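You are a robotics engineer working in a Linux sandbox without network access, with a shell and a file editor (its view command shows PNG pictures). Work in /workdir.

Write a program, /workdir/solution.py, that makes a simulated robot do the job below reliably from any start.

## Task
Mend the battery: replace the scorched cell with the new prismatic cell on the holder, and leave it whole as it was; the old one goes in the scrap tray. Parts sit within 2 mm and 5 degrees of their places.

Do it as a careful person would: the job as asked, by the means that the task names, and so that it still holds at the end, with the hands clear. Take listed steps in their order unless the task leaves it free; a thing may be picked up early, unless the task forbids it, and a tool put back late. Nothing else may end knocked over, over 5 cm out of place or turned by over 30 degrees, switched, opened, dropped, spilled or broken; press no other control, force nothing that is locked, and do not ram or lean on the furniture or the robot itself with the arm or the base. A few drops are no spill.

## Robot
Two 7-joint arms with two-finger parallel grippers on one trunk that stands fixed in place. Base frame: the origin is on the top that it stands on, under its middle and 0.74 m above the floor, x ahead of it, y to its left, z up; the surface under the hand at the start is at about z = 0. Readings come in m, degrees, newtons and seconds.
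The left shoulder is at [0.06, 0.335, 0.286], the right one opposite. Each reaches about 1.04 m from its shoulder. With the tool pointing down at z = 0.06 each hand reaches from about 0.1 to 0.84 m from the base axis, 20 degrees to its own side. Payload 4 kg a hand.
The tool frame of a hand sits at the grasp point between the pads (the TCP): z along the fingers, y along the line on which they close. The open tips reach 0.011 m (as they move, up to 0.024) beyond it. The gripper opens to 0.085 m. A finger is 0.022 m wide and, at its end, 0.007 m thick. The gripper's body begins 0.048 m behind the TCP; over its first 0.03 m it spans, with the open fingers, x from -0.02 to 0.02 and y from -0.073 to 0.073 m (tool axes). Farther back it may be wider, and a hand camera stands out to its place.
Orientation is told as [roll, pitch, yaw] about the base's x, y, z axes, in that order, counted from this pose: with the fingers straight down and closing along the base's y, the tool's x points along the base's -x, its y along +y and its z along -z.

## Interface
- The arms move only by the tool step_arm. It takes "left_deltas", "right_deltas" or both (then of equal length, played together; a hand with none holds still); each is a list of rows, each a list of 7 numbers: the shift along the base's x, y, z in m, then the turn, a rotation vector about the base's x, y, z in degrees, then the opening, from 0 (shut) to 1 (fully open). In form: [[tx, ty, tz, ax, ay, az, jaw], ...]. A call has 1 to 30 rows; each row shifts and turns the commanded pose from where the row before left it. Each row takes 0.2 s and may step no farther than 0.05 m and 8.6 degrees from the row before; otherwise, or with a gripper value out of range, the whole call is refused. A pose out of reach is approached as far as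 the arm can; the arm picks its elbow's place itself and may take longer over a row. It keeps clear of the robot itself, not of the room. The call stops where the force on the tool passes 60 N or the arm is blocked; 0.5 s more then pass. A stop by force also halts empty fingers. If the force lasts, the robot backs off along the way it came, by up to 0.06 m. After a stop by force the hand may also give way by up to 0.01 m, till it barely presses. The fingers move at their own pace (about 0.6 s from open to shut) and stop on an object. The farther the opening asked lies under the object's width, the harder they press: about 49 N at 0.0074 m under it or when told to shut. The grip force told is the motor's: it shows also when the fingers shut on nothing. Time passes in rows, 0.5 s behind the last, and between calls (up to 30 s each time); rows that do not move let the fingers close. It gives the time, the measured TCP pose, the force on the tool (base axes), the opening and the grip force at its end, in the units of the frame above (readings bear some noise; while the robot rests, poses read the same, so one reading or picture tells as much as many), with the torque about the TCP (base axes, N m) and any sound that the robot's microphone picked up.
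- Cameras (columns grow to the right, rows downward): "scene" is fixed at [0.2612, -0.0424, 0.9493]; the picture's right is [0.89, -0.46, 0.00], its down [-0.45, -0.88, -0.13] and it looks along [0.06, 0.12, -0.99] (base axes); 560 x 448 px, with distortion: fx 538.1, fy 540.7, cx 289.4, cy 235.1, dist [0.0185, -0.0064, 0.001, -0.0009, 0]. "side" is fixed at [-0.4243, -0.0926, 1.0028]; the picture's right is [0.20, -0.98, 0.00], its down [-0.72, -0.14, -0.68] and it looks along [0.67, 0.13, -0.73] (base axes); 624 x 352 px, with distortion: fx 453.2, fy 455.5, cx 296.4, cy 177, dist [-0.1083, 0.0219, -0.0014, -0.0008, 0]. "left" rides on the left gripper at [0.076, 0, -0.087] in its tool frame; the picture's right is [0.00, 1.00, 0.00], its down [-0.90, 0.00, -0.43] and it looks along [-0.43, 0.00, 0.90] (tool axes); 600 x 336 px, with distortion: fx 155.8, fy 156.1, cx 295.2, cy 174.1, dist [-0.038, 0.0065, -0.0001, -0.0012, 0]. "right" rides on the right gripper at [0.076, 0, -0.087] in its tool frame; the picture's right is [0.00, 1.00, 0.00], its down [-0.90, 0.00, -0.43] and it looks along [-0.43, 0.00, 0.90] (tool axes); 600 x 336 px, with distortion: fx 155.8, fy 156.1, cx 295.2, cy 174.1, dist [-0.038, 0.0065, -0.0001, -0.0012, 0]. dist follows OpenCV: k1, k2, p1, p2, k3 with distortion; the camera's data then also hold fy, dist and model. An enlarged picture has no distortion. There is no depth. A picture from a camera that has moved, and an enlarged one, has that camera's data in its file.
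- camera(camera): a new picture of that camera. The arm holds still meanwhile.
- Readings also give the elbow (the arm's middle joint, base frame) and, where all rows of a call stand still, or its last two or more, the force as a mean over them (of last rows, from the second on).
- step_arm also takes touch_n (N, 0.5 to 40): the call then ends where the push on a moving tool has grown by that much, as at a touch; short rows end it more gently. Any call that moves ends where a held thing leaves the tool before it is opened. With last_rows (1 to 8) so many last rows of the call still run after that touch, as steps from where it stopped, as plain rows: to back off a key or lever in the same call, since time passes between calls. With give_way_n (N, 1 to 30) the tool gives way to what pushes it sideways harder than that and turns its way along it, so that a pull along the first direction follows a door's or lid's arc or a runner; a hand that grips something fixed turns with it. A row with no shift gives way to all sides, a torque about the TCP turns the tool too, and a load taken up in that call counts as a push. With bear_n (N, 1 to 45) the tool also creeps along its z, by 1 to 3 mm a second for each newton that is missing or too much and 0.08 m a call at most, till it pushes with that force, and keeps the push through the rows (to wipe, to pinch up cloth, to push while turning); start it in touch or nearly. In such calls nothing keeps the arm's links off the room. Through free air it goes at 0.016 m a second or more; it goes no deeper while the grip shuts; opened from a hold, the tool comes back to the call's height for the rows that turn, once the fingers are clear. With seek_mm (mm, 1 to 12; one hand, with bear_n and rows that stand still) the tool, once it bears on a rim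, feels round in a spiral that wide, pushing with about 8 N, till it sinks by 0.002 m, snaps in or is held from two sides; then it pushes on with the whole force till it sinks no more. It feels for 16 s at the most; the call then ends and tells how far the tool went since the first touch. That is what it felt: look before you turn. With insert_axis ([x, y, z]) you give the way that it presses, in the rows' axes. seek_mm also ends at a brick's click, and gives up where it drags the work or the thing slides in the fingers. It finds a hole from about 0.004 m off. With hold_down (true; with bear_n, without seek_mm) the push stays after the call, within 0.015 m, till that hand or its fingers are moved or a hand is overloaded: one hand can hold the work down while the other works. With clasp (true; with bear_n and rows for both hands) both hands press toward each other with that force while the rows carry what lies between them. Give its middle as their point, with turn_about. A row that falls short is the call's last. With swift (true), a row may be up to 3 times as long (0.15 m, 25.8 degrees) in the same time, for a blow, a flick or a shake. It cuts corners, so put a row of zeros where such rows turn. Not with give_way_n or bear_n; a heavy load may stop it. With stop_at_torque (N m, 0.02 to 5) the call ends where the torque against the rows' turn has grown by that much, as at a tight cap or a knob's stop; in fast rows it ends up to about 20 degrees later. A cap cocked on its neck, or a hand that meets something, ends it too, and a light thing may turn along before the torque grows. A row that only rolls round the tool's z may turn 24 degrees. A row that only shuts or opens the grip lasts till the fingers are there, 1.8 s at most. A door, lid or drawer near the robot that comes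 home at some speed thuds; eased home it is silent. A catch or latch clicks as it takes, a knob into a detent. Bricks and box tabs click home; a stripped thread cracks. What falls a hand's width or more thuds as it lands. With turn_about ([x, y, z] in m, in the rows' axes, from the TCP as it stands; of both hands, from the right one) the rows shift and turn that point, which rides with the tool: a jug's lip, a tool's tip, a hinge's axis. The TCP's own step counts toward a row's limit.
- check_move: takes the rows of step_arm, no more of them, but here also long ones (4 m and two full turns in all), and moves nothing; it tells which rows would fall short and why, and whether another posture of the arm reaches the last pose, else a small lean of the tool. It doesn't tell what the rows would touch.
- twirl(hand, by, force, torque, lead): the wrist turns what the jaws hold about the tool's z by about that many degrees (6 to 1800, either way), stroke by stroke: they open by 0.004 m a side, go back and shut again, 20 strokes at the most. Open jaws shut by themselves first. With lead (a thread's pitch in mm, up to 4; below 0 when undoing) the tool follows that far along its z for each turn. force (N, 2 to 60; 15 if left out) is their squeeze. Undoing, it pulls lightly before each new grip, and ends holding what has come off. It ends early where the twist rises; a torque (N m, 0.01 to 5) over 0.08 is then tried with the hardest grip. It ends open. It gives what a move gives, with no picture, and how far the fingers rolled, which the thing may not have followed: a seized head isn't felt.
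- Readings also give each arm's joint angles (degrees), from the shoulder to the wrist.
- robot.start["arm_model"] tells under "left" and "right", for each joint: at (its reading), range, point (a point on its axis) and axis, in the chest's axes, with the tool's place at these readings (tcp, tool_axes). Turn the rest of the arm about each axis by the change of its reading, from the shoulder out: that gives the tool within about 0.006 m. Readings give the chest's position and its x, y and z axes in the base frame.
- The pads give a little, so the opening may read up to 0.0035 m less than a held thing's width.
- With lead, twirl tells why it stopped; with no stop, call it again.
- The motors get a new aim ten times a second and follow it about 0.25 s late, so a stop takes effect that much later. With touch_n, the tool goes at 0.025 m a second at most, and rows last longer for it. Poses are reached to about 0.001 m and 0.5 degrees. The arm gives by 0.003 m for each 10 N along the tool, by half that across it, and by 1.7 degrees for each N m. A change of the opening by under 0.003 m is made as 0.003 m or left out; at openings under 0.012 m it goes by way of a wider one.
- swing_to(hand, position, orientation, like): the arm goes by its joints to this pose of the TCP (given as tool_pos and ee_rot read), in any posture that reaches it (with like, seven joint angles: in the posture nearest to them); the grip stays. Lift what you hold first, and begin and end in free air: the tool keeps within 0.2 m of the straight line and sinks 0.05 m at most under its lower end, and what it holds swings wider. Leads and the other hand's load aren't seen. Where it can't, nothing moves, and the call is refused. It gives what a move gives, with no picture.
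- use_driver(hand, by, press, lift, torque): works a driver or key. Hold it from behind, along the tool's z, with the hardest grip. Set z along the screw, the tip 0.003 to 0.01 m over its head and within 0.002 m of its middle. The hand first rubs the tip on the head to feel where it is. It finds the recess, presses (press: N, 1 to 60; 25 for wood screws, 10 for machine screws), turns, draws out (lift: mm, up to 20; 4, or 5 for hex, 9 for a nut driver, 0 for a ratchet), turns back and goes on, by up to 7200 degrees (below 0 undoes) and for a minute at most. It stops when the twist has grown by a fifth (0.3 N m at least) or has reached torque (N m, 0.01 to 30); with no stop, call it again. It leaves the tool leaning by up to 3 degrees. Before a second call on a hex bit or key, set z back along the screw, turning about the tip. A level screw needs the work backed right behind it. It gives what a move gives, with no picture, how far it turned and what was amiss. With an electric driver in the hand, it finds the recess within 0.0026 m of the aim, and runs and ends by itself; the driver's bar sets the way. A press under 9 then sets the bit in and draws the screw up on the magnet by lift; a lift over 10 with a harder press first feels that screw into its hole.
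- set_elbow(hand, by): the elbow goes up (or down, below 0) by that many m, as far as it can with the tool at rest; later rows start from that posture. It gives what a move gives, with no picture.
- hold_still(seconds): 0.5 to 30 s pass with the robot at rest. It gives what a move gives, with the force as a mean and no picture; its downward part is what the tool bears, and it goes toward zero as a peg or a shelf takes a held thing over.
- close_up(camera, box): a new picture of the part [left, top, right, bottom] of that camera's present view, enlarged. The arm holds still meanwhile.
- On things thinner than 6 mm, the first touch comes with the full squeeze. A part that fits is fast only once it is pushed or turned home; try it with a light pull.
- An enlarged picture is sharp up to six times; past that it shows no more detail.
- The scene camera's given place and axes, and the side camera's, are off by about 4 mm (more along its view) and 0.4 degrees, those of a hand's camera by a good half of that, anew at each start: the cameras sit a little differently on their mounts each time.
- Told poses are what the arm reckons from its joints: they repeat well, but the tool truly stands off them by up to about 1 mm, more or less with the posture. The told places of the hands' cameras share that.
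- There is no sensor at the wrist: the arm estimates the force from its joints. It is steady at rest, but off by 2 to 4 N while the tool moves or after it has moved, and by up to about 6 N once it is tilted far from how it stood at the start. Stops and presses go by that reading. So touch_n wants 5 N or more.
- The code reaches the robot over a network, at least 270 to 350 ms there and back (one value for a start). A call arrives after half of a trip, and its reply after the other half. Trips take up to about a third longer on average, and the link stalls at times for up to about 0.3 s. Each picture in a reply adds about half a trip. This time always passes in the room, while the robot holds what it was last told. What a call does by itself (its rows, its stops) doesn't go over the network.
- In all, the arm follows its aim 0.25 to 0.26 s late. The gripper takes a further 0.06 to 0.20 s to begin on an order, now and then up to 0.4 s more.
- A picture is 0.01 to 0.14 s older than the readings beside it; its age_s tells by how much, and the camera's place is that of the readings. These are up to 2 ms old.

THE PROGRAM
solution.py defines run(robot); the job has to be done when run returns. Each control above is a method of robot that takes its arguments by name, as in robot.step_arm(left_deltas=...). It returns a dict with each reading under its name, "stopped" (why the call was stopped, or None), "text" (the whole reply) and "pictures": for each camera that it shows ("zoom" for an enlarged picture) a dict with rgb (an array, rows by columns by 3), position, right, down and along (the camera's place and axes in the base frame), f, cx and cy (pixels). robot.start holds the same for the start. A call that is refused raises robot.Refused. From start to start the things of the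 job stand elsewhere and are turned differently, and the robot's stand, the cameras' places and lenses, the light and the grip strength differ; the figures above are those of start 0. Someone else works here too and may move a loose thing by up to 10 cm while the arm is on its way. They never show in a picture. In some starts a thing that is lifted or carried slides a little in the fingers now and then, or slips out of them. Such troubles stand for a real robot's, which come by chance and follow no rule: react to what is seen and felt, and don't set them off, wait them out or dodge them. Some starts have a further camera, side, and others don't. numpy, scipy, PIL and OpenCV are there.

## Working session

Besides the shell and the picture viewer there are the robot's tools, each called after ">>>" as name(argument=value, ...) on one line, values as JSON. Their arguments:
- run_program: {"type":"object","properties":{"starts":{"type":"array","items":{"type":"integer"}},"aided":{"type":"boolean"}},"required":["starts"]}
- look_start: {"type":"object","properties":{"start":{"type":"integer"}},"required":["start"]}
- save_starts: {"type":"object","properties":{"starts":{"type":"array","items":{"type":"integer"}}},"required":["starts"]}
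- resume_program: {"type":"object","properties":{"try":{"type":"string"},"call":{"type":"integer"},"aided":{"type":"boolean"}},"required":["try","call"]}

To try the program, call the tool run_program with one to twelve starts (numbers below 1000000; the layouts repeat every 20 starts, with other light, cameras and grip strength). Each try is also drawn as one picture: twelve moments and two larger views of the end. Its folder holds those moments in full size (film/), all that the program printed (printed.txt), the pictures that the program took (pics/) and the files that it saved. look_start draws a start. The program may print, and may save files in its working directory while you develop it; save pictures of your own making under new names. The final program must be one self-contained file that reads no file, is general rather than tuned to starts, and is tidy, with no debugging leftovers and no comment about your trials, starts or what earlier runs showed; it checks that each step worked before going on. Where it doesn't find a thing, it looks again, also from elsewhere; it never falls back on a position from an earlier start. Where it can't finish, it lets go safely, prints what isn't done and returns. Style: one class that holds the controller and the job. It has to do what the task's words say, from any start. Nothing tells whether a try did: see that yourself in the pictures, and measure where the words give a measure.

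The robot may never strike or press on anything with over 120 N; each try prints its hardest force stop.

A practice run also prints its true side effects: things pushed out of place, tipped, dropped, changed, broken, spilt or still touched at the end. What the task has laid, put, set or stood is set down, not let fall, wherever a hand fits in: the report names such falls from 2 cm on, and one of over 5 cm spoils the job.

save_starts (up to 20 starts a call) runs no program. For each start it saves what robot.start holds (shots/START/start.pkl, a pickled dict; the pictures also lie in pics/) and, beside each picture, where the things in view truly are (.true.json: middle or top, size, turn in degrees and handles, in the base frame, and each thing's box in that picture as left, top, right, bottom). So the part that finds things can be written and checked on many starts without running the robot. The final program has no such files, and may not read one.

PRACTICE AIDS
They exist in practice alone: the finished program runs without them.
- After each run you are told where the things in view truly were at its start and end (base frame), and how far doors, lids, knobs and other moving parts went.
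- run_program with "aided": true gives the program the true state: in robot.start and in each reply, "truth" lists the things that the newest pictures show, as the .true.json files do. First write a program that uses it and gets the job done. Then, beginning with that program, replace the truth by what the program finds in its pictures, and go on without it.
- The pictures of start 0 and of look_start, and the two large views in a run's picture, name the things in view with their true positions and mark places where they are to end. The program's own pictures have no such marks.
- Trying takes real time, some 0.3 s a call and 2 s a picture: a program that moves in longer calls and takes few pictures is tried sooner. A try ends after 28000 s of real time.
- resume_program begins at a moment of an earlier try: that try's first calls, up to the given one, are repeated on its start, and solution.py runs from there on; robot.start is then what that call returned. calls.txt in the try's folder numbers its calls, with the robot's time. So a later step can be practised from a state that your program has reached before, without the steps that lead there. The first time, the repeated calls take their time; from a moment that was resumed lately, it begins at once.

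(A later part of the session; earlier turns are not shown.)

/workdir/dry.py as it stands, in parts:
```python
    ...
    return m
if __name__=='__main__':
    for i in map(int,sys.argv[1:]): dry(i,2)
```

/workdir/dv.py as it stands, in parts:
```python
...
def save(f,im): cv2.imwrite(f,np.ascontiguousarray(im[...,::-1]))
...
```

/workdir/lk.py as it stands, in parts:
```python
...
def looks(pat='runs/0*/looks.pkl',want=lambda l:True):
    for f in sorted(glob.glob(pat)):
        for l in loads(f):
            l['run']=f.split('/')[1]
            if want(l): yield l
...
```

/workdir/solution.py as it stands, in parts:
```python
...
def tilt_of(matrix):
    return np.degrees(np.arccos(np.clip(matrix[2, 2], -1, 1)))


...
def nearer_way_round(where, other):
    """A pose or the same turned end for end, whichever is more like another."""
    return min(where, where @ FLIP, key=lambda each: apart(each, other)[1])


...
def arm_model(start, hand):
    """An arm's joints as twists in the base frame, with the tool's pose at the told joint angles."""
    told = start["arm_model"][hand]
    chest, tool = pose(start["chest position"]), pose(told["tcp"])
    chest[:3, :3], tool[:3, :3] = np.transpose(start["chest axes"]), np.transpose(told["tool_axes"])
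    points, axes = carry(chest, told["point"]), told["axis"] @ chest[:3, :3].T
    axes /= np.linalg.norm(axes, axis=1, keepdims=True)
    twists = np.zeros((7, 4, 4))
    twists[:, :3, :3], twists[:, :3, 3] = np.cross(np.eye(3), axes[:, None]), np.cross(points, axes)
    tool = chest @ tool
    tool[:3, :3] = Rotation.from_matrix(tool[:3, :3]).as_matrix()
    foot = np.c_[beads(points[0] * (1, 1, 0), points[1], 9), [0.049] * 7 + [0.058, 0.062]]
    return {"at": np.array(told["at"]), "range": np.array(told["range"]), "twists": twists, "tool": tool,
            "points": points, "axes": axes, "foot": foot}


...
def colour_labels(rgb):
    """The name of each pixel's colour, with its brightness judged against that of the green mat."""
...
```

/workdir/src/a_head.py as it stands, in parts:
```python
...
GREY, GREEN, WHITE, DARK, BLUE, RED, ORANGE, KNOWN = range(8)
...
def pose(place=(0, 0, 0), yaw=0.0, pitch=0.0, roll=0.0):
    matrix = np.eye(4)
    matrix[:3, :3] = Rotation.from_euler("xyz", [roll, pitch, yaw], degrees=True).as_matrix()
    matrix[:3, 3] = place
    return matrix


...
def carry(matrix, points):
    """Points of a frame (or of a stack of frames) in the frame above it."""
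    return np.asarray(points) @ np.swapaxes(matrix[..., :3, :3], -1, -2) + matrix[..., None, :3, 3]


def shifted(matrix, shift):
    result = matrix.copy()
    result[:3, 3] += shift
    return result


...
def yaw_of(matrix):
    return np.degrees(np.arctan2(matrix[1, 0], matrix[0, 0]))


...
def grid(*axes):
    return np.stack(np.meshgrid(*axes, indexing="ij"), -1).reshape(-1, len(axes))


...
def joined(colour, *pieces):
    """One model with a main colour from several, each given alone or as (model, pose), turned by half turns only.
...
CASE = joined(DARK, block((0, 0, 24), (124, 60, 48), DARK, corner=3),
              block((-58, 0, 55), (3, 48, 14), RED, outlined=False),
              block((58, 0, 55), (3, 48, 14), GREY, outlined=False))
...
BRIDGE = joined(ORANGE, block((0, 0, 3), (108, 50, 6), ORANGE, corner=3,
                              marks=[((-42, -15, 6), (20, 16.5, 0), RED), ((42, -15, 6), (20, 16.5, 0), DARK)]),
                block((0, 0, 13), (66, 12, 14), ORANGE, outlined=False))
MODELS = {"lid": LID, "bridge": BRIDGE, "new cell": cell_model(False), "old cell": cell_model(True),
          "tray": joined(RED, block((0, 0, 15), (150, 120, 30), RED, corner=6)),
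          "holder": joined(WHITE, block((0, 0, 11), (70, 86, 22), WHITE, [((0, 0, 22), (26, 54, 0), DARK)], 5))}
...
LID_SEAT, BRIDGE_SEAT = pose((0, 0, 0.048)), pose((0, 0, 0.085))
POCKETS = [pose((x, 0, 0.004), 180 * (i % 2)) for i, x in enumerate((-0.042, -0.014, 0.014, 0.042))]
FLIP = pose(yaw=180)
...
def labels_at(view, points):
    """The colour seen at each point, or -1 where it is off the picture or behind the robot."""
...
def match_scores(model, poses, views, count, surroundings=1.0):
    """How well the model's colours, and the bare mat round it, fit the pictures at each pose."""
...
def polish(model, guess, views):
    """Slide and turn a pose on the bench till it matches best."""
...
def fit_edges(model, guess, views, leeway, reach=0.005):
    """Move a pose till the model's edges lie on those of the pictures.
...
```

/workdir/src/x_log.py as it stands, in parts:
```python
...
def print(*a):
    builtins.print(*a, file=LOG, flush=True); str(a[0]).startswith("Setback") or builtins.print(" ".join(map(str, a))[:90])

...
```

View /tmp/chk.png

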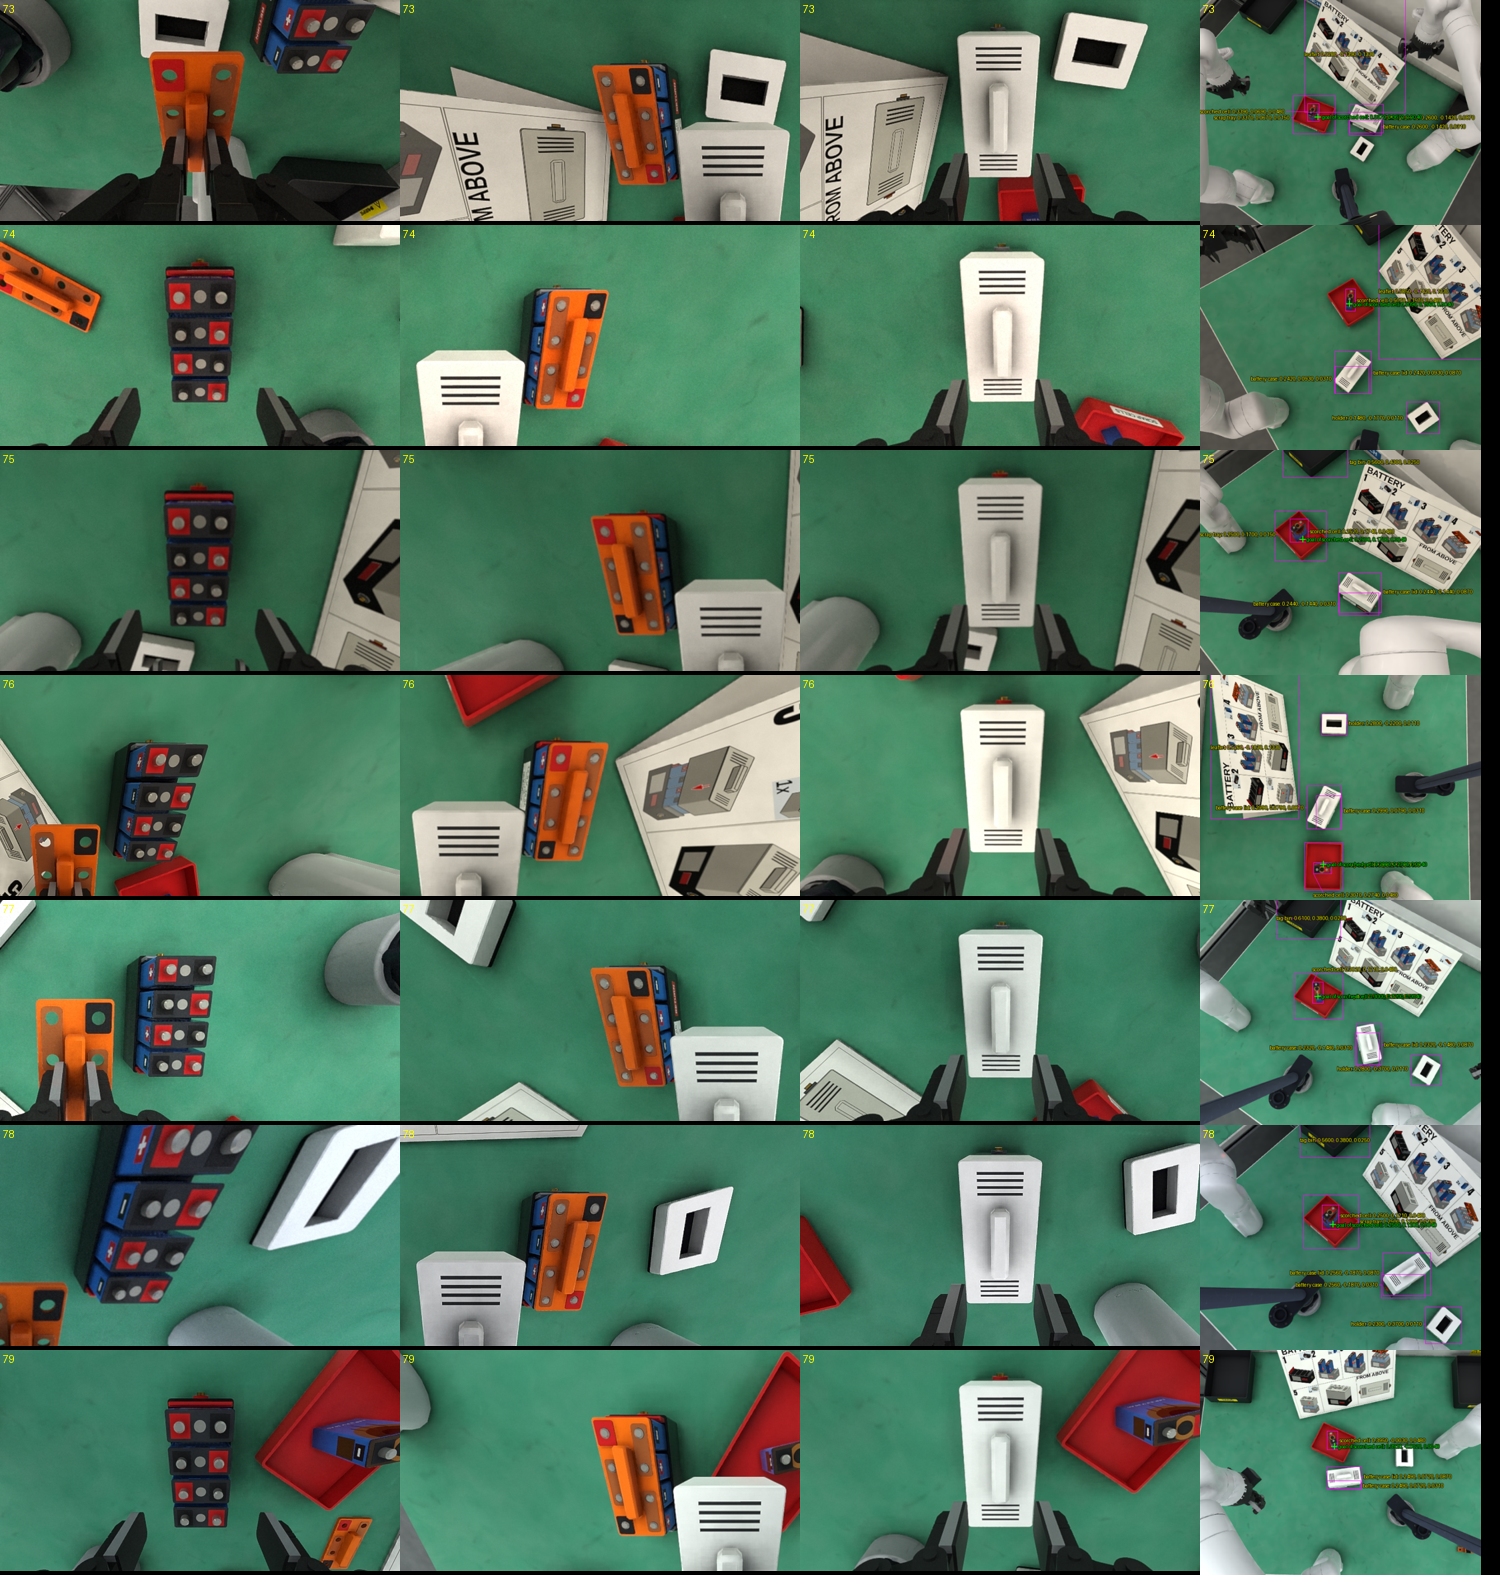

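View /tmp/lid.png

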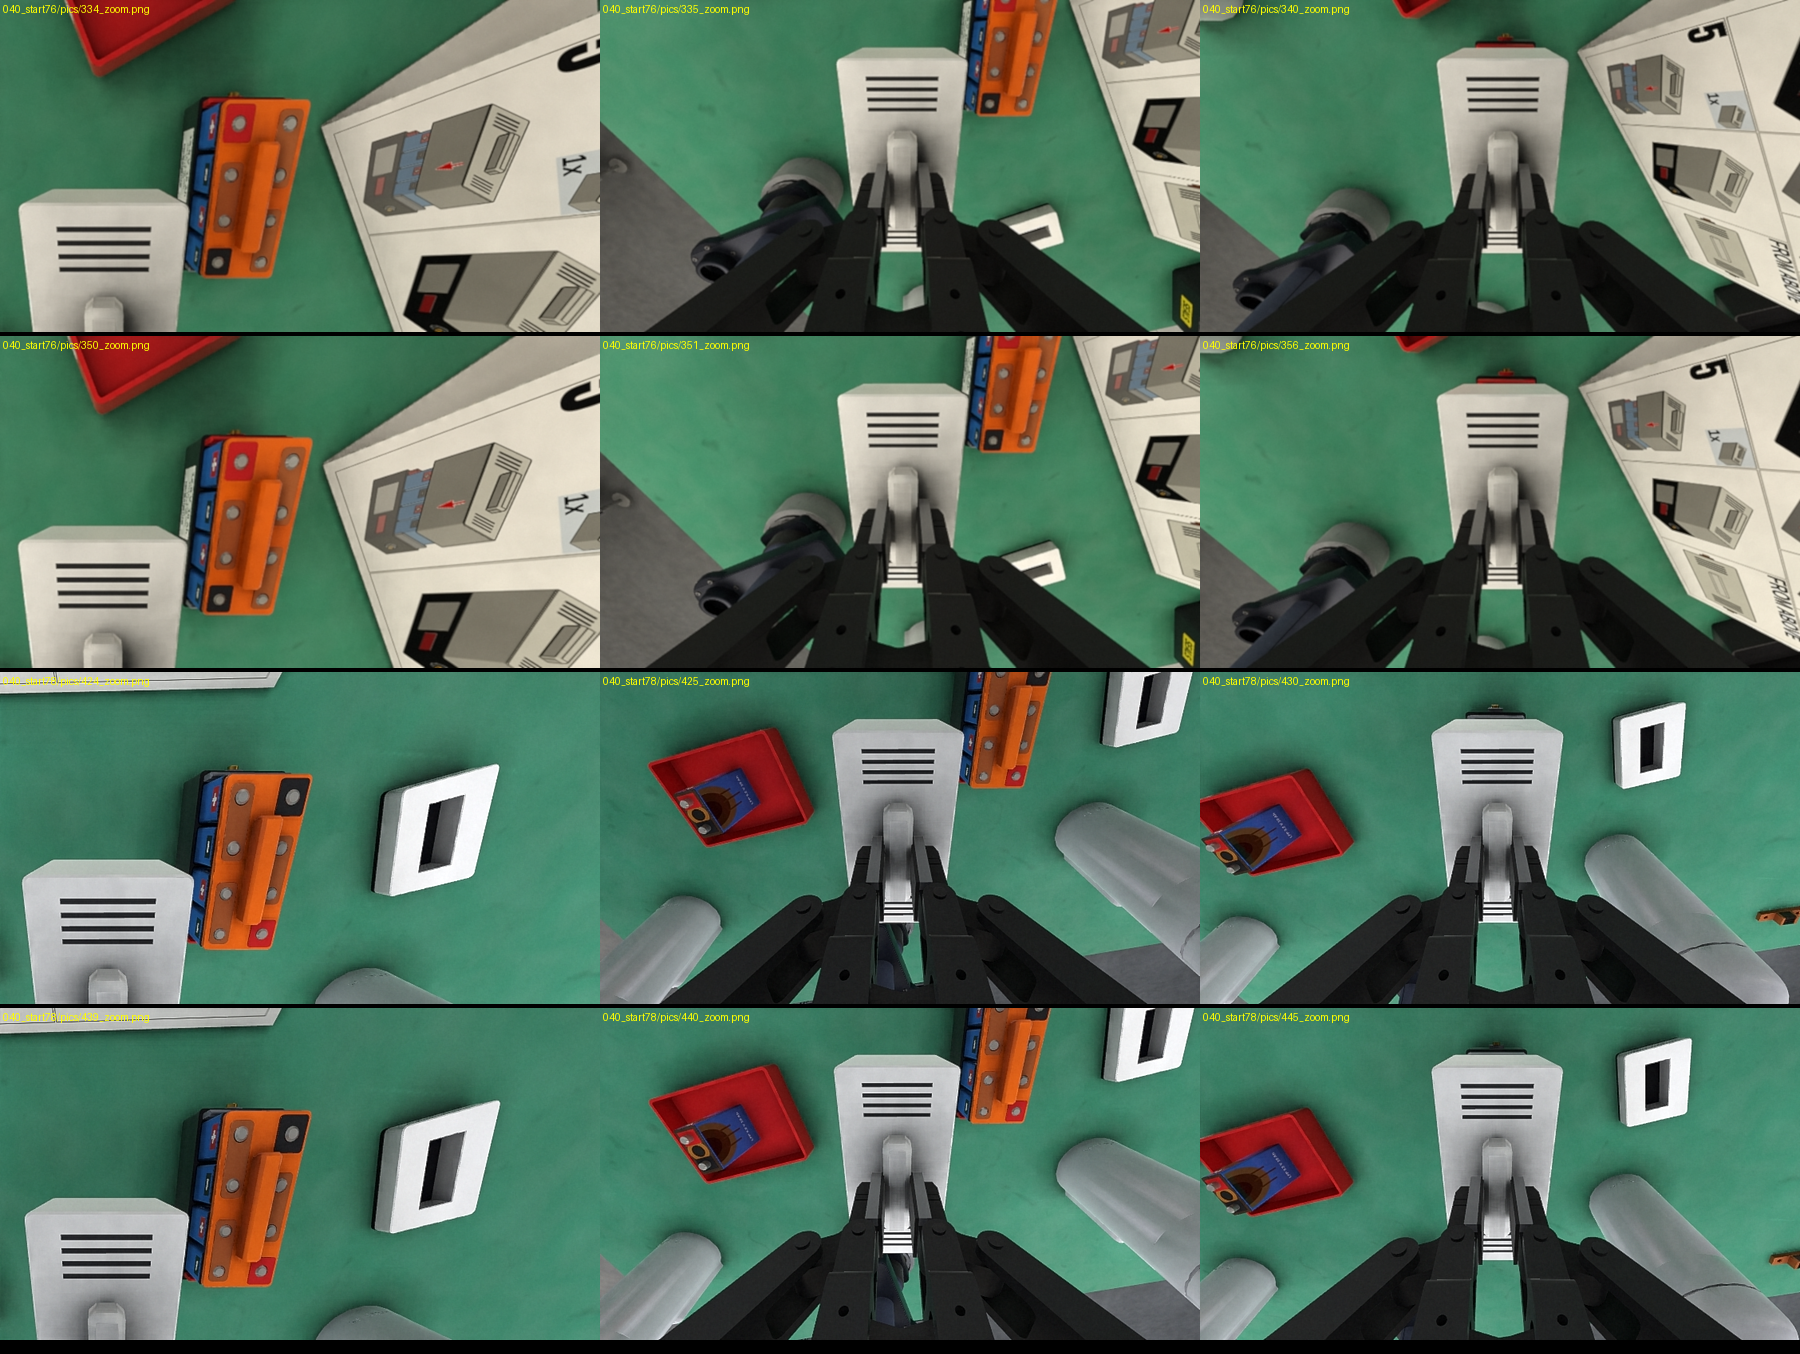

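>>> run_program(starts=[64,84,1005,1009,1017,1008])

```text
start 64: the program ran to its end; ended at 540 s after 300 calls; force stops 0; side effects: none; picture: runs/041_start64/film.png
truly, at the start (base frame, m): battery case middle [0.255, -0.051, 0.031], turned -135.0 degrees; prismatic cell middle [0.179, -0.03, 0.044], turned -21.0 degrees; battery case lid middle [0.255, -0.051, 0.087], turned -135.0 degrees; scrap tray top [0.509, 0.156, 0.004], turned -135.0 degrees; leaflet middle [0.519, -0.111, 0.133], turned -135.0 degrees; scrap tray middle [0.509, 0.156, 0.015], turned -135.0 degrees; holder middle [0.148, -0.177, 0.011], turned -135.0 degrees
truly, at the end (base frame, m): battery case middle [0.255, -0.052, 0.031], turned -134.0 degrees; prismatic cell middle [0.284, -0.022, 0.048], turned -134.0 degrees; prismatic cell middle [0.265, -0.042, 0.048], turned 46.0 degrees; prismatic cell middle [0.245, -0.062, 0.048], turned -134.0 degrees; prismatic cell middle [0.225, -0.082, 0.048], turned 46.0 degrees; contact bridge middle [0.255, -0.052, 0.095], turned 46.0 degrees; battery case lid middle [0.255, -0.052, 0.087], turned -134.0 degrees; scorched cell middle [0.509, 0.155, 0.048], turned -90.0 degrees; scrap tray top [0.509, 0.156, 0.004], turned -135.0 degrees; leaflet middle [0.519, -0.111, 0.133], turned -135.0 degrees; holder middle [0.148, -0.177, 0.011], turned -135.0 degrees
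Setback: the old cell slipped out of the right hand
The battery is mended.

start 84: the simulator could not run this start; take another

start 1005: the program ran to its end; ended at 668 s after 358 calls; force stops 0; side effects: none; picture: runs/041_start1005/film.png
truly, at the start (base frame, m): battery case middle [0.112, -0.076, 0.031], turned -69.0 degrees; prismatic cell middle [0.198, -0.042, 0.044], turned 9.0 degrees; battery case lid middle [0.112, -0.076, 0.087], turned -69.0 degrees; scrap tray top [0.193, 0.109, 0.004], turned 22.0 degrees; leaflet middle [0.458, 0.128, 0.133], turned -73.0 degrees; seal bin middle [0.51, -0.53, 0.025], turned -90.0 degrees
truly, at the end (base frame, m): battery case middle [0.135, -0.1, 0.031], turned -49.0 degrees; prismatic cell middle [0.144, -0.11, 0.048], turned -49.0 degrees; battery case lid middle [0.135, -0.1, 0.087], turned -49.0 degrees; scorched cell middle [0.194, 0.108, 0.048], turned -158.0 degrees; scrap tray top [0.193, 0.108, 0.004], turned 22.0 degrees; leaflet middle [0.458, 0.128, 0.133], turned -73.0 degrees; seal bin middle [0.51, -0.53, 0.025], turned -90.0 degrees; holder middle [0.18, -0.22, 0.011], turned -90.0 degrees; scrap tray middle [0.193, 0.108, 0.015], turned 22.0 degrees; tag bin middle [0.51, 0.53, 0.025], turned -90.0 degrees
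Setback: there was no room to hold the case
Setback: there was no room to hold the case
The battery is mended.

start 1009: the program ran to its end; ended at 703 s after 344 calls; force stops 0; side effects: none; picture: runs/041_start1009/film.png
truly, at the start (base frame, m): battery case middle [0.229, -0.061, 0.031], turned -97.0 degrees; prismatic cell middle [0.232, -0.213, 0.044], turned -37.0 degrees; battery case lid middle [0.229, -0.061, 0.087], turned -97.0 degrees; scrap tray top [0.3, 0.12, 0.004], turned -90.0 degrees; leaflet middle [0.53, -0.248, 0.133], turned -89.0 degrees; holder middle [0.28, -0.37, 0.011], turned -90.0 degrees; scrap tray middle [0.3, 0.12, 0.015], turned -90.0 degrees
truly, at the end (base frame, m): battery case middle [0.228, -0.064, 0.031], turned -119.0 degrees; prismatic cell middle [0.249, -0.027, 0.048], turned -118.0 degrees; prismatic cell middle [0.235, -0.051, 0.048], turned 61.0 degrees; prismatic cell middle [0.222, -0.076, 0.048], turned -119.0 degrees; prismatic cell middle [0.208, -0.1, 0.048], turned 61.0 degrees; contact bridge middle [0.228, -0.064, 0.095], turned -119.0 degrees; battery case lid middle [0.228, -0.064, 0.087], turned -119.0 degrees; scorched cell middle [0.301, 0.119, 0.048], turned -45.0 degrees; scrap tray top [0.3, 0.12, 0.004], turned -90.0 degrees; holder middle [0.28, -0.37, 0.011], turned -90.0 degrees; leaflet middle [0.53, -0.248, 0.133], turned -89.0 degrees; scrap tray middle [0.3, 0.12, 0.015], turned -90.0 degrees; tag bin middle [0.61, 0.38, 0.025], turned -90.0 degrees
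Setback: there was no room to hold the case
Setback: the bridge is not where it was
The battery is mended.

start 1017: the program ran to its end; ended at 537 s after 291 calls; force stops 0; side effects: none; picture: runs/041_start1017/film.png
truly, at the start (base frame, m): battery case middle [0.231, -0.146, 0.031], turned -136.0 degrees; prismatic cell middle [0.38, -0.299, 0.044], turned 13.0 degrees; battery case lid middle [0.231, -0.146, 0.087], turned -136.0 degrees; scrap tray top [0.3, 0.12, 0.004], turned -90.0 degrees; leaflet middle [0.539, -0.041, 0.133], turned -90.0 degrees; seal bin middle [0.61, -0.68, 0.025], turned -90.0 degrees; holder middle [0.28, -0.37, 0.011], turned -90.0 degrees; scrap tray middle [0.3, 0.12, 0.015], turned -90.0 degrees
truly, at the end (base frame, m): battery case middle [0.228, -0.148, 0.031], turned -135.0 degrees; prismatic cell middle [0.258, -0.118, 0.048], turned -135.0 degrees; prismatic cell middle [0.238, -0.138, 0.048], turned 45.0 degrees; prismatic cell middle [0.219, -0.158, 0.048], turned -135.0 degrees; prismatic cell middle [0.199, -0.178, 0.048], turned 45.0 degrees; contact bridge middle [0.228, -0.148, 0.095], turned -135.0 degrees; battery case lid middle [0.228, -0.148, 0.087], turned -135.0 degrees; scorched cell middle [0.301, 0.127, 0.048], turned -45.0 degrees; scrap tray top [0.3, 0.12, 0.004], turned -90.0 degrees; holder middle [0.28, -0.37, 0.011], turned -90.0 degrees; scrap tray middle [0.3, 0.12, 0.015], turned -90.0 degrees; leaflet middle [0.539, -0.041, 0.133], turned -90.0 degrees; tag bin middle [0.61, 0.38, 0.025], turned -90.0 degrees
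Setback: the lid slipped out of the right hand
The battery is mended.

start 1008: the program ran to its end; ended at 515 s after 274 calls; force stops 0; side effects: none; picture: runs/041_start1008/film.png
truly, at the start (base frame, m): battery case middle [0.328, -0.199, 0.031], turned -101.0 degrees; prismatic cell middle [0.141, -0.175, 0.044], turned -45.0 degrees; battery case lid middle [0.328, -0.199, 0.087], turned -101.0 degrees; scrap tray top [0.3, 0.12, 0.004], turned -90.0 degrees; leaflet middle [0.505, -0.279, 0.133], turned -88.0 degrees; scrap tray middle [0.3, 0.12, 0.015], turned -90.0 degrees; holder middle [0.28, -0.37, 0.011], turned -90.0 degrees
truly, at the end (base frame, m): battery case middle [0.332, -0.204, 0.031], turned -103.0 degrees; prismatic cell middle [0.329, -0.217, 0.048], turned -103.0 degrees; battery case lid middle [0.332, -0.204, 0.087], turned -103.0 degrees; scorched cell middle [0.302, 0.121, 0.048], turned -90.0 degrees; scrap tray top [0.3, 0.12, 0.004], turned -90.0 degrees; leaflet middle [0.505, -0.279, 0.133], turned -88.0 degrees; holder middle [0.28, -0.37, 0.011], turned -90.0 degrees; scrap tray middle [0.3, 0.12, 0.015], turned -90.0 degrees
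The battery is mended.
```

```bash
cd /workdir && python3 - <<'EOF'
from PIL import Image,ImageDraw
import glob
z=sorted(glob.glob('/workdir/runs/041_start64/pics/*_zoom.png'))[4:]
print(len(z))
out=Image.new('RGB',(1600,180*((len(z)+4)//5)))
for k,f in enumerate(z):
    im=Image.open(f).convert('RGB'); im.thumbnail((320,180)); ImageDraw.Draw(im).text((3,3),f.split('/')[-1],fill=(255,255,0)); out.paste(im,(320*(k%5),180*(k//5)))
out.save('/tmp/z64.png')
EOF
```

```text
36
```

View /tmp/z64.png

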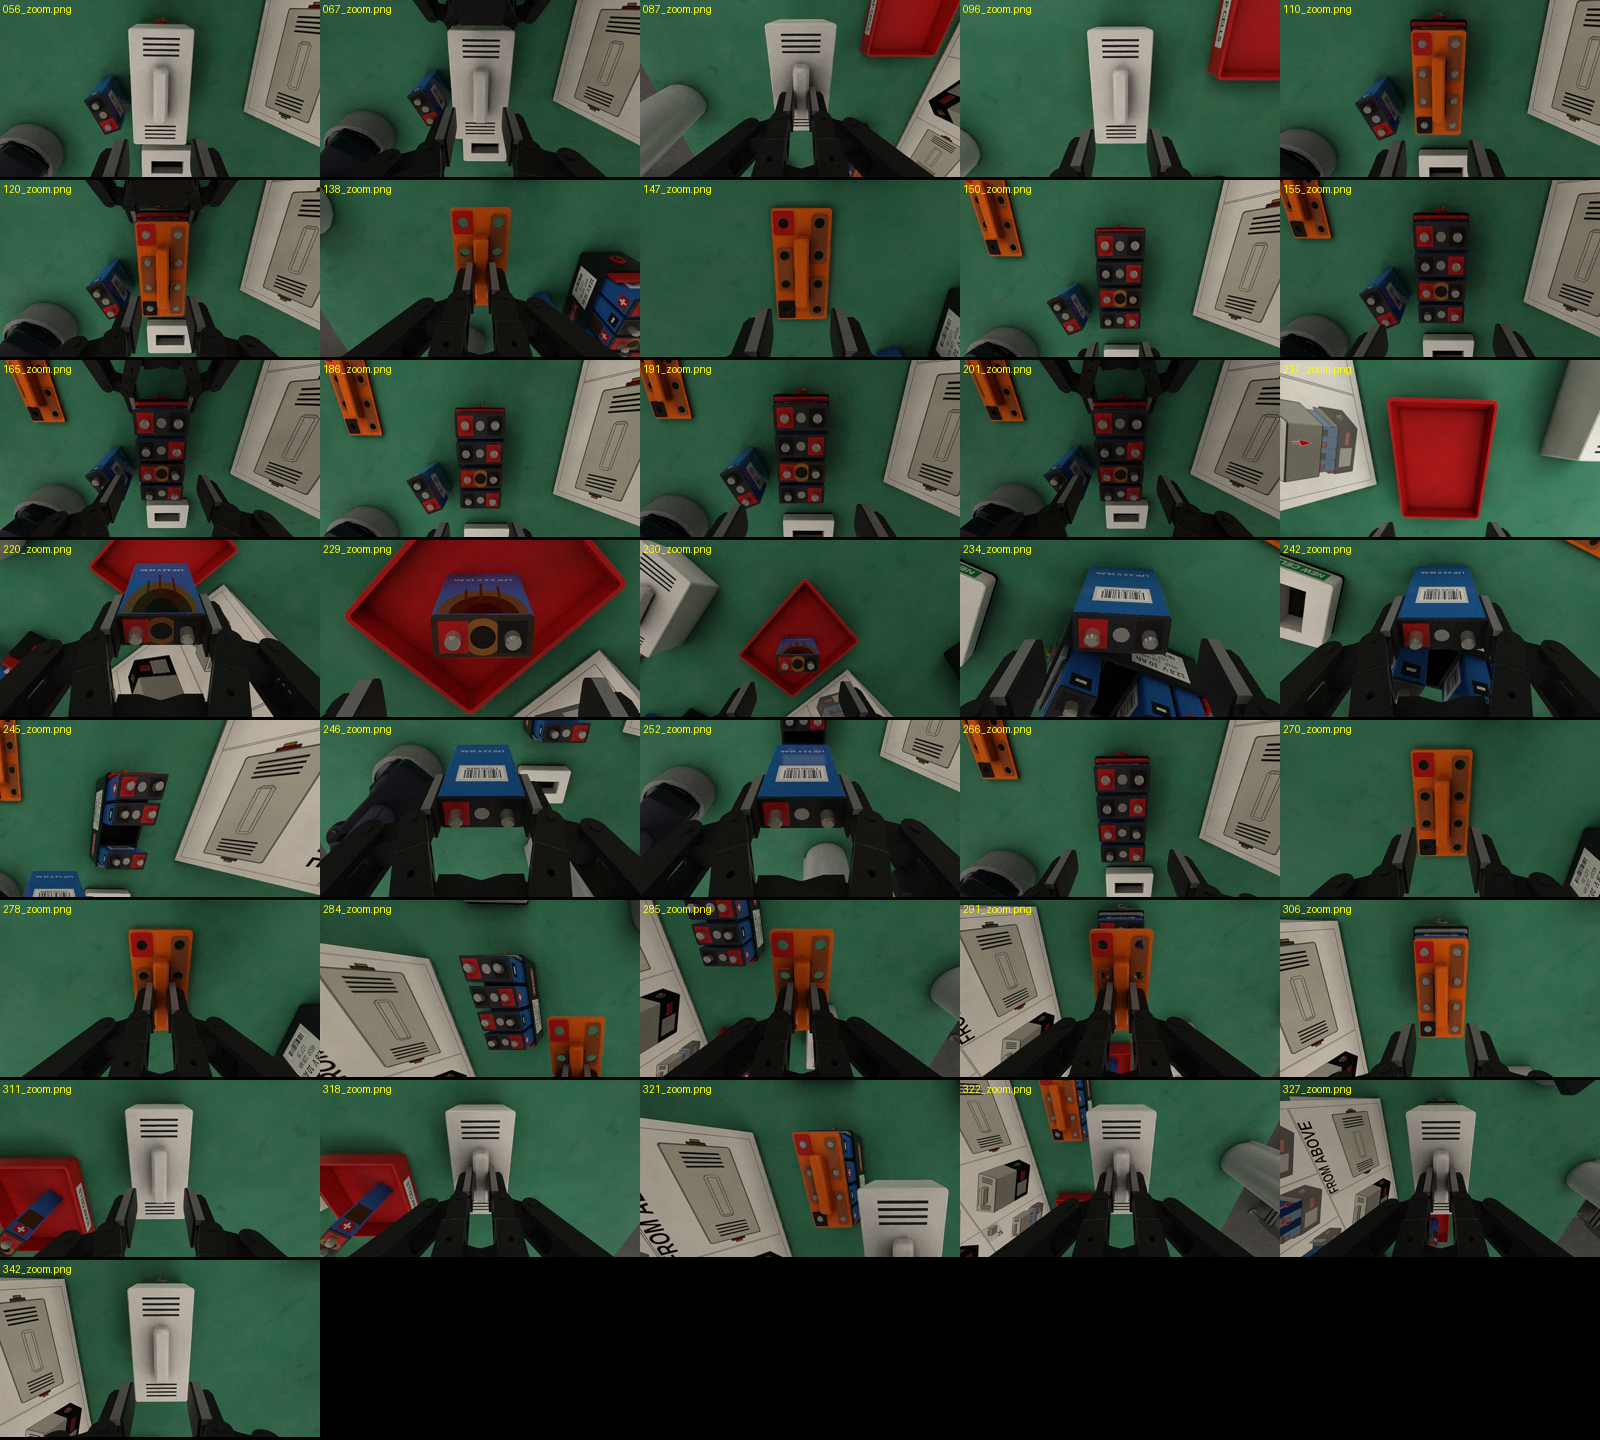

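```bash
cd /workdir && cat runs/041_start64/pics/270_zoom.json; echo; cat > lab.py <<'EOF'
import sys,json,numpy as np,cv2
from PIL import Image
from solution import *
PAL=np.array([(128,128,128),(0,160,0),(255,255,255),(0,0,0),(0,0,255),(255,0,0),(255,160,0)],np.uint8)
def load(f):
    j=json.load(open(f.replace('.png','.json'))); rgb=np.array(Image.open(f).convert('RGB'))
    sm=cv2.GaussianBlur(rgb.astype(np.float32),(0,0),0.7)
    return {"eye":np.array(j['position']),"axes":np.array([j['right'],j['down'],j['along']]),"focal":np.array([j['f'],j.get('fy',j['f'])]),"centre":np.array([j['cx'],j['cy']]),"dist":np.zeros(5),"smooth":sm,"labels":colour_labels(sm),"cover":np.full(sm.shape[:2],9,np.float32)}
if __name__=='__main__':
    rows=[]
    for f in sys.argv[1:]:
        v=load(f); rows.append(np.vstack([v['smooth'].astype(np.uint8)[:,150:450],PAL[v['labels']][:,150:450]]))
    Image.fromarray(np.hstack(rows)).save('/tmp/lab.png')
EOF
P=runs/041_start64/pics; python3 lab.py $P/110_zoom.png $P/147_zoom.png $P/270_zoom.png $P/278_zoom.png $P/306_zoom.png
```

```text
{"position": [0.2444, 0.1853, 0.1597], "right": [0.7058, -0.7084, 0.0034], "down": [-0.6399, -0.6354, 0.4323], "along": [-0.3041, -0.3073, -0.9017], "f": 345.9, "cx": 306.4, "cy": 162.6, "age_s": 0.108}
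```

View /tmp/lab.png

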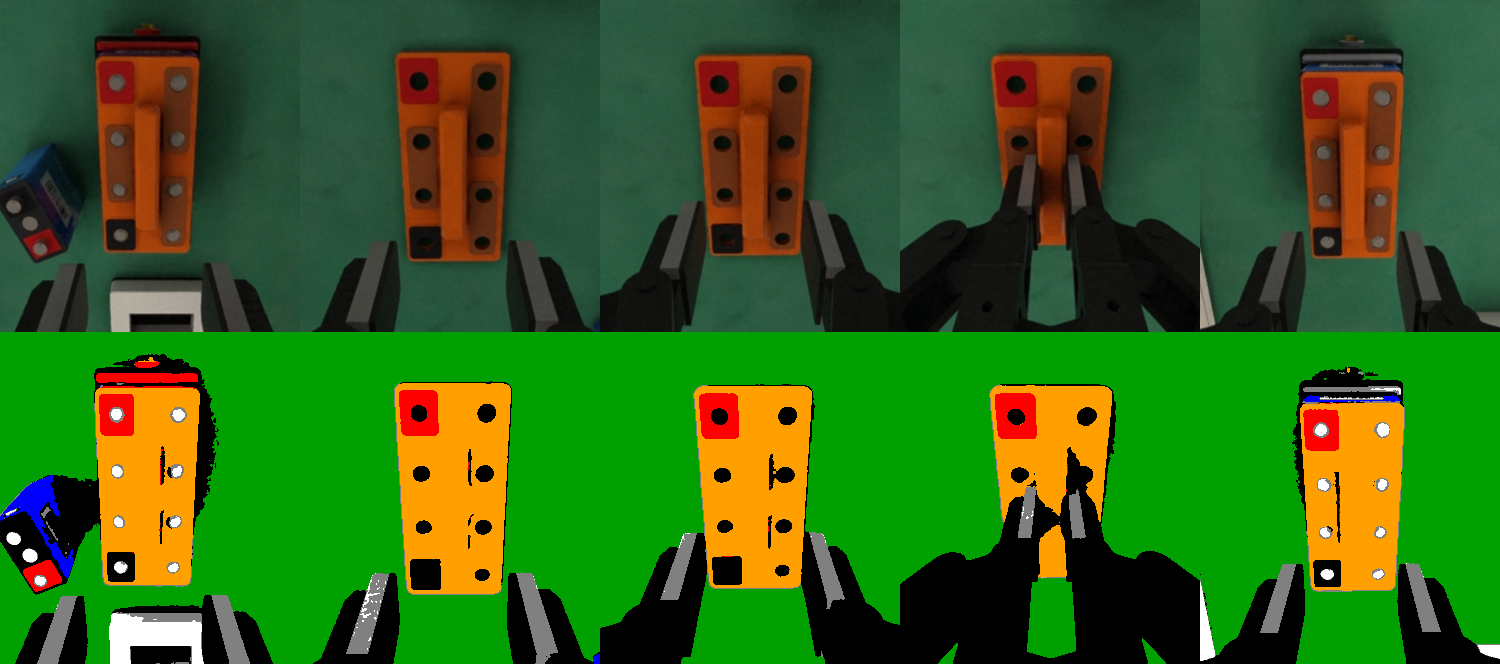

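```bash
cd /workdir && cat > flip.py <<'EOF'
from lab import *
def locate(v,z=0.006):
    r,c=np.nonzero(v['labels']==ORANGE); rays=np.c_[(np.c_[c,r]-v['centre'])/v['focal'],np.ones(len(r))]@v['axes']
    P=v['eye']+rays*((z-v['eye'][2])/rays[:,2:]); (cx,cy),(w,h),a=cv2.minAreaRect(P[:,:2].astype(np.float32)*1000)
    T=pose((cx/1000,cy/1000,0),a+(90 if h>w else 0))
    return max((T,T@FLIP),key=lambda t:np.mean(labels_at(v,carry(t,grid([-.049,-.035],[-.02,-.01],[.006])))==RED))
rng=np.random.default_rng(1)
for f in ('147','270'):
    v=load(f'runs/041_start64/pics/{f}_zoom.png'); T=locate(v)
    T,share,hits=fit_edges(BRIDGE,T,[v],(.005,.005,.002,.02,.02,5)); print(f,T[:3,3],yaw_of(T),share,match_scores(BRIDGE,np.array([T,T@FLIP]),[v],400))
    out=[]
    for k in range(20):
        g=shifted(T@pose(yaw=rng.normal(0,.5)),rng.normal(0,.0012,3)); a,b=(polish(BRIDGE,t,[v])[0] for t in (g,g@FLIP)); out.append(a-b)
    print(np.round(out,3))
s=BRIDGE['spots']; print(len(s),np.bincount(s[:,6].astype(int)))
i=np.random.default_rng(0).permutation(len(s))[:400]; print(np.bincount(s[i,6].astype(int)))
EOF
python3 flip.py
```

```text
147 [0.18930258 0.13188375 0.00115573] -134.88297179213936 1.0 [0.4984275  0.26565494]
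[0.223 0.225 0.201 0.186 0.197 0.22  0.213 0.211 0.209 0.205 0.209 0.202
 0.218 0.217 0.202 0.235 0.219 0.227 0.207 0.2  ]
270 [0.18949589 0.131781   0.00115295] -134.867969501952 0.9945945945945946 [0.4743627  0.25353134]
[0.227 0.188 0.209 0.22  0.171 0.183 0.205 0.207 0.215 0.18  0.204 0.224
 0.187 0.2   0.216 0.186 0.191 0.204 0.197 0.191]
432 [  0   0   0  12   0  12 408]
[  0   0   0  12   0  12 376]
```

```bash
cd /workdir && cat > flip2.py <<'EOF'
from lab import *
M=joined(WHITE,CASE,*[(MODELS['new cell'],s) for s in POCKETS],(BRIDGE,BRIDGE_SEAT))
rng=np.random.default_rng(1)
for f in ('110','120'):
    v=load(f'runs/041_start64/pics/{f}_zoom.png'); T=pose((.255,-.051,0),-135)
    T,share,hits=fit_edges(M,T,[v],(.005,.005,.002,.02,.02,5)); print(f,T[:3,3],yaw_of(T),share,match_scores(M,np.array([T,T@FLIP]),[v],400),match_scores(M,np.array([T,T@FLIP]),[v],9000))
    out=[]
    for k in range(20):
        g=shifted(T@pose(yaw=rng.normal(0,.5)),rng.normal(0,.0012,3)); a,b=(polish(M,t,[v])[0] for t in (g,g@FLIP)); out.append(a-b)
    print(np.round(out,3))
s=M['spots']; print(len(s),np.bincount(s[:,6].astype(int)))
i=np.random.default_rng(0).permutation(len(s))[:400]; t=s[i]; t=t[(t[:,5]>0)&(t[:,2]>.09)]; print(np.bincount(t[:,6].astype(int)))
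EOF
python3 flip2.py
```

```text
110 [ 0.25467953 -0.04868021  0.00116173] -134.91984854334632 0.7126436781609196 [0.31007316 0.12103964] [0.28467193 0.11865166]
[0.111 0.125 0.109 0.123 0.12  0.135 0.093 0.128 0.09  0.064 0.106 0.095
 0.127 0.123 0.131 0.117 0.107 0.102 0.076 0.092]
120 [ 0.25436205 -0.04922076  0.00096198] -134.55493530243618 0.8256880733944955 [0.07770597 0.01063371] [ 0.11367649 -0.02377049]
[ 0.061  0.079  0.066  0.068  0.041 -0.004  0.043  0.069  0.008 -0.007
  0.026  0.05   0.04   0.046  0.078  0.044  0.085  0.06   0.055  0.005]
1892 [ 76   0 224 610 600 110 272]
[ 0  0  5  4  0  2 23]
```

```bash
cd /workdir && cat lk.py | head -30; cat > marg.py <<'EOF'
import glob,pickle,sys
from solution import *
def loads(f):
    f=open(f,'rb')
    while True:
        try: yield pickle.load(f)
        except EOFError: return
def unpack(v):
    v=dict(v); v['smooth']=cv2.imdecode(v['smooth'],1).astype(np.float32); v['labels']=colour_labels(v['smooth']); v['cover']=cv2.imdecode(v['cover'],-1).astype(np.float32)/5000; return v
M=joined(WHITE,CASE,*[(MODELS['new cell'],s) for s in POCKETS],(BRIDGE,BRIDGE_SEAT))
R={'battery old':[],'battery new':[],'bridge':[],'new cell':[]}
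for f in sorted(glob.glob('runs/0[23]*/looks.pkl')):
    for L in loads(f):
        if L['kind']!='look' or L['result'] is None: continue
        g=nearer_way_round(L['guess'],L['result']); tag=f.split('/')[1]+':%d'%L['n']
        if L['name']=='battery' and L['fitted']=={'bridge'} and L['pocket'] is None:
            v=[unpack(L['view'])]
            R['battery old'].append((polish(M,g,v)[0]-polish(M,g@FLIP,v)[0],tag))
            R['battery new'].append((polish(BRIDGE,g@BRIDGE_SEAT,v)[0]-polish(BRIDGE,g@FLIP@BRIDGE_SEAT,v)[0],tag))
        elif L['name'] in ('bridge','new cell') and tilt_of(g)<20:
            v=[unpack(L['view'])]; m=MODELS[L['name']]
            R[L['name']].append((polish(m,g,v)[0]-polish(m,g@FLIP,v)[0],tag))
for k,r in R.items():
    r.sort(); print(k,len(r),'median %.3f'%r[len(r)//2][0],[('%.3f'%a,b) for a,b in r[:6]])
EOF
OMP_NUM_THREADS=1 timeout 550 python3 marg.py
```

```text
"""offline bench on saved looks"""
import glob,pickle,sys,time
from dv import PAL,save,sheet,eul
import solution as S
from solution import *
np.set_printoptions(precision=2,suppress=True,linewidth=200)
def loads(f):
    L=[]; f=open(f,'rb')
    while True:
        try: L.append(pickle.load(f))
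        except EOFError: return L
def looks(pat='runs/0*/looks.pkl',want=lambda l:True):
    for f in sorted(glob.glob(pat)):
        for l in loads(f):
            l['run']=f.split('/')[1]
            if want(l): yield l
def unpack(l):
    v=dict(l['view']); v['rgb']=cv2.imdecode(v['smooth'],1); v['smooth']=v['rgb'].astype(np.float32); v['labels']=colour_labels(v['smooth']); v['cover']=cv2.imdecode(v['cover'],-1).astype(np.float32)/5000
    return v
def overlay(model,T,v,im=None):
    im=v['rgb'].copy() if im is None else im
    pts,ac,pix,sc=S.find_edges(model,T,v,.001,False); uv=project(v,carry(T,pts))[0]
    for a,b,c,s in zip(uv,pix,ac,sc):
        ok=np.isfinite(b[0]) and abs((a-b)@c)/s<.0006
        cv2.circle(im,tuple(np.rint(a*16).astype(int)),14,(0,255,255) if ok else (255,0,255),-1,cv2.LINE_AA,4)
    return im
def mender(l):
    m=BatteryMender.__new__(BatteryMender); m.tried=[]; m.arms=ARMS; m.fitted,m.pocket,m.seats,m.things,m.models=l['fitted'],l['pocket'],l['seats'],l['things'],MC; return m
MC={}
ARMS={h:arm_model(pickle.load(open('/workdir/shots/0/start.pkl','rb')),h) for h in HANDS}
battery old 73 median 0.119 [('0.001', '030_start13:515'), ('0.037', '030_start13:403'), ('0.048', '035_start17:108'), ('0.055', '022_start33:93'), ('0.065', '035_start8:336'), ('0.072', '030_start0:428')]
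battery new 73 median 0.171 [('0.125', '030_start46:116'), ('0.130', '030_start13:123'), ('0.134', '030_start46:404'), ('0.135', '030_start46:291'), ('0.136', '030_start13:515'), ('0.137', '023_start23:97')]
bridge 65 median 0.192 [('0.125', '025_start30:258'), ('0.138', '025_start29:365'), ('0.143', '025_start27:116'), ('0.150', '025_start27:130'), ('0.153', '022_start22:109'), ('0.153', '036_start12:344')]
new cell 55 median 0.088 [('0.012', '036_start12:213'), ('0.024', '025_start27:209'), ('0.038', '022_start22:158'), ('0.040', '025_start29:39'), ('0.045', '022_start33:284'), ('0.048', '028_start36:237')]
```

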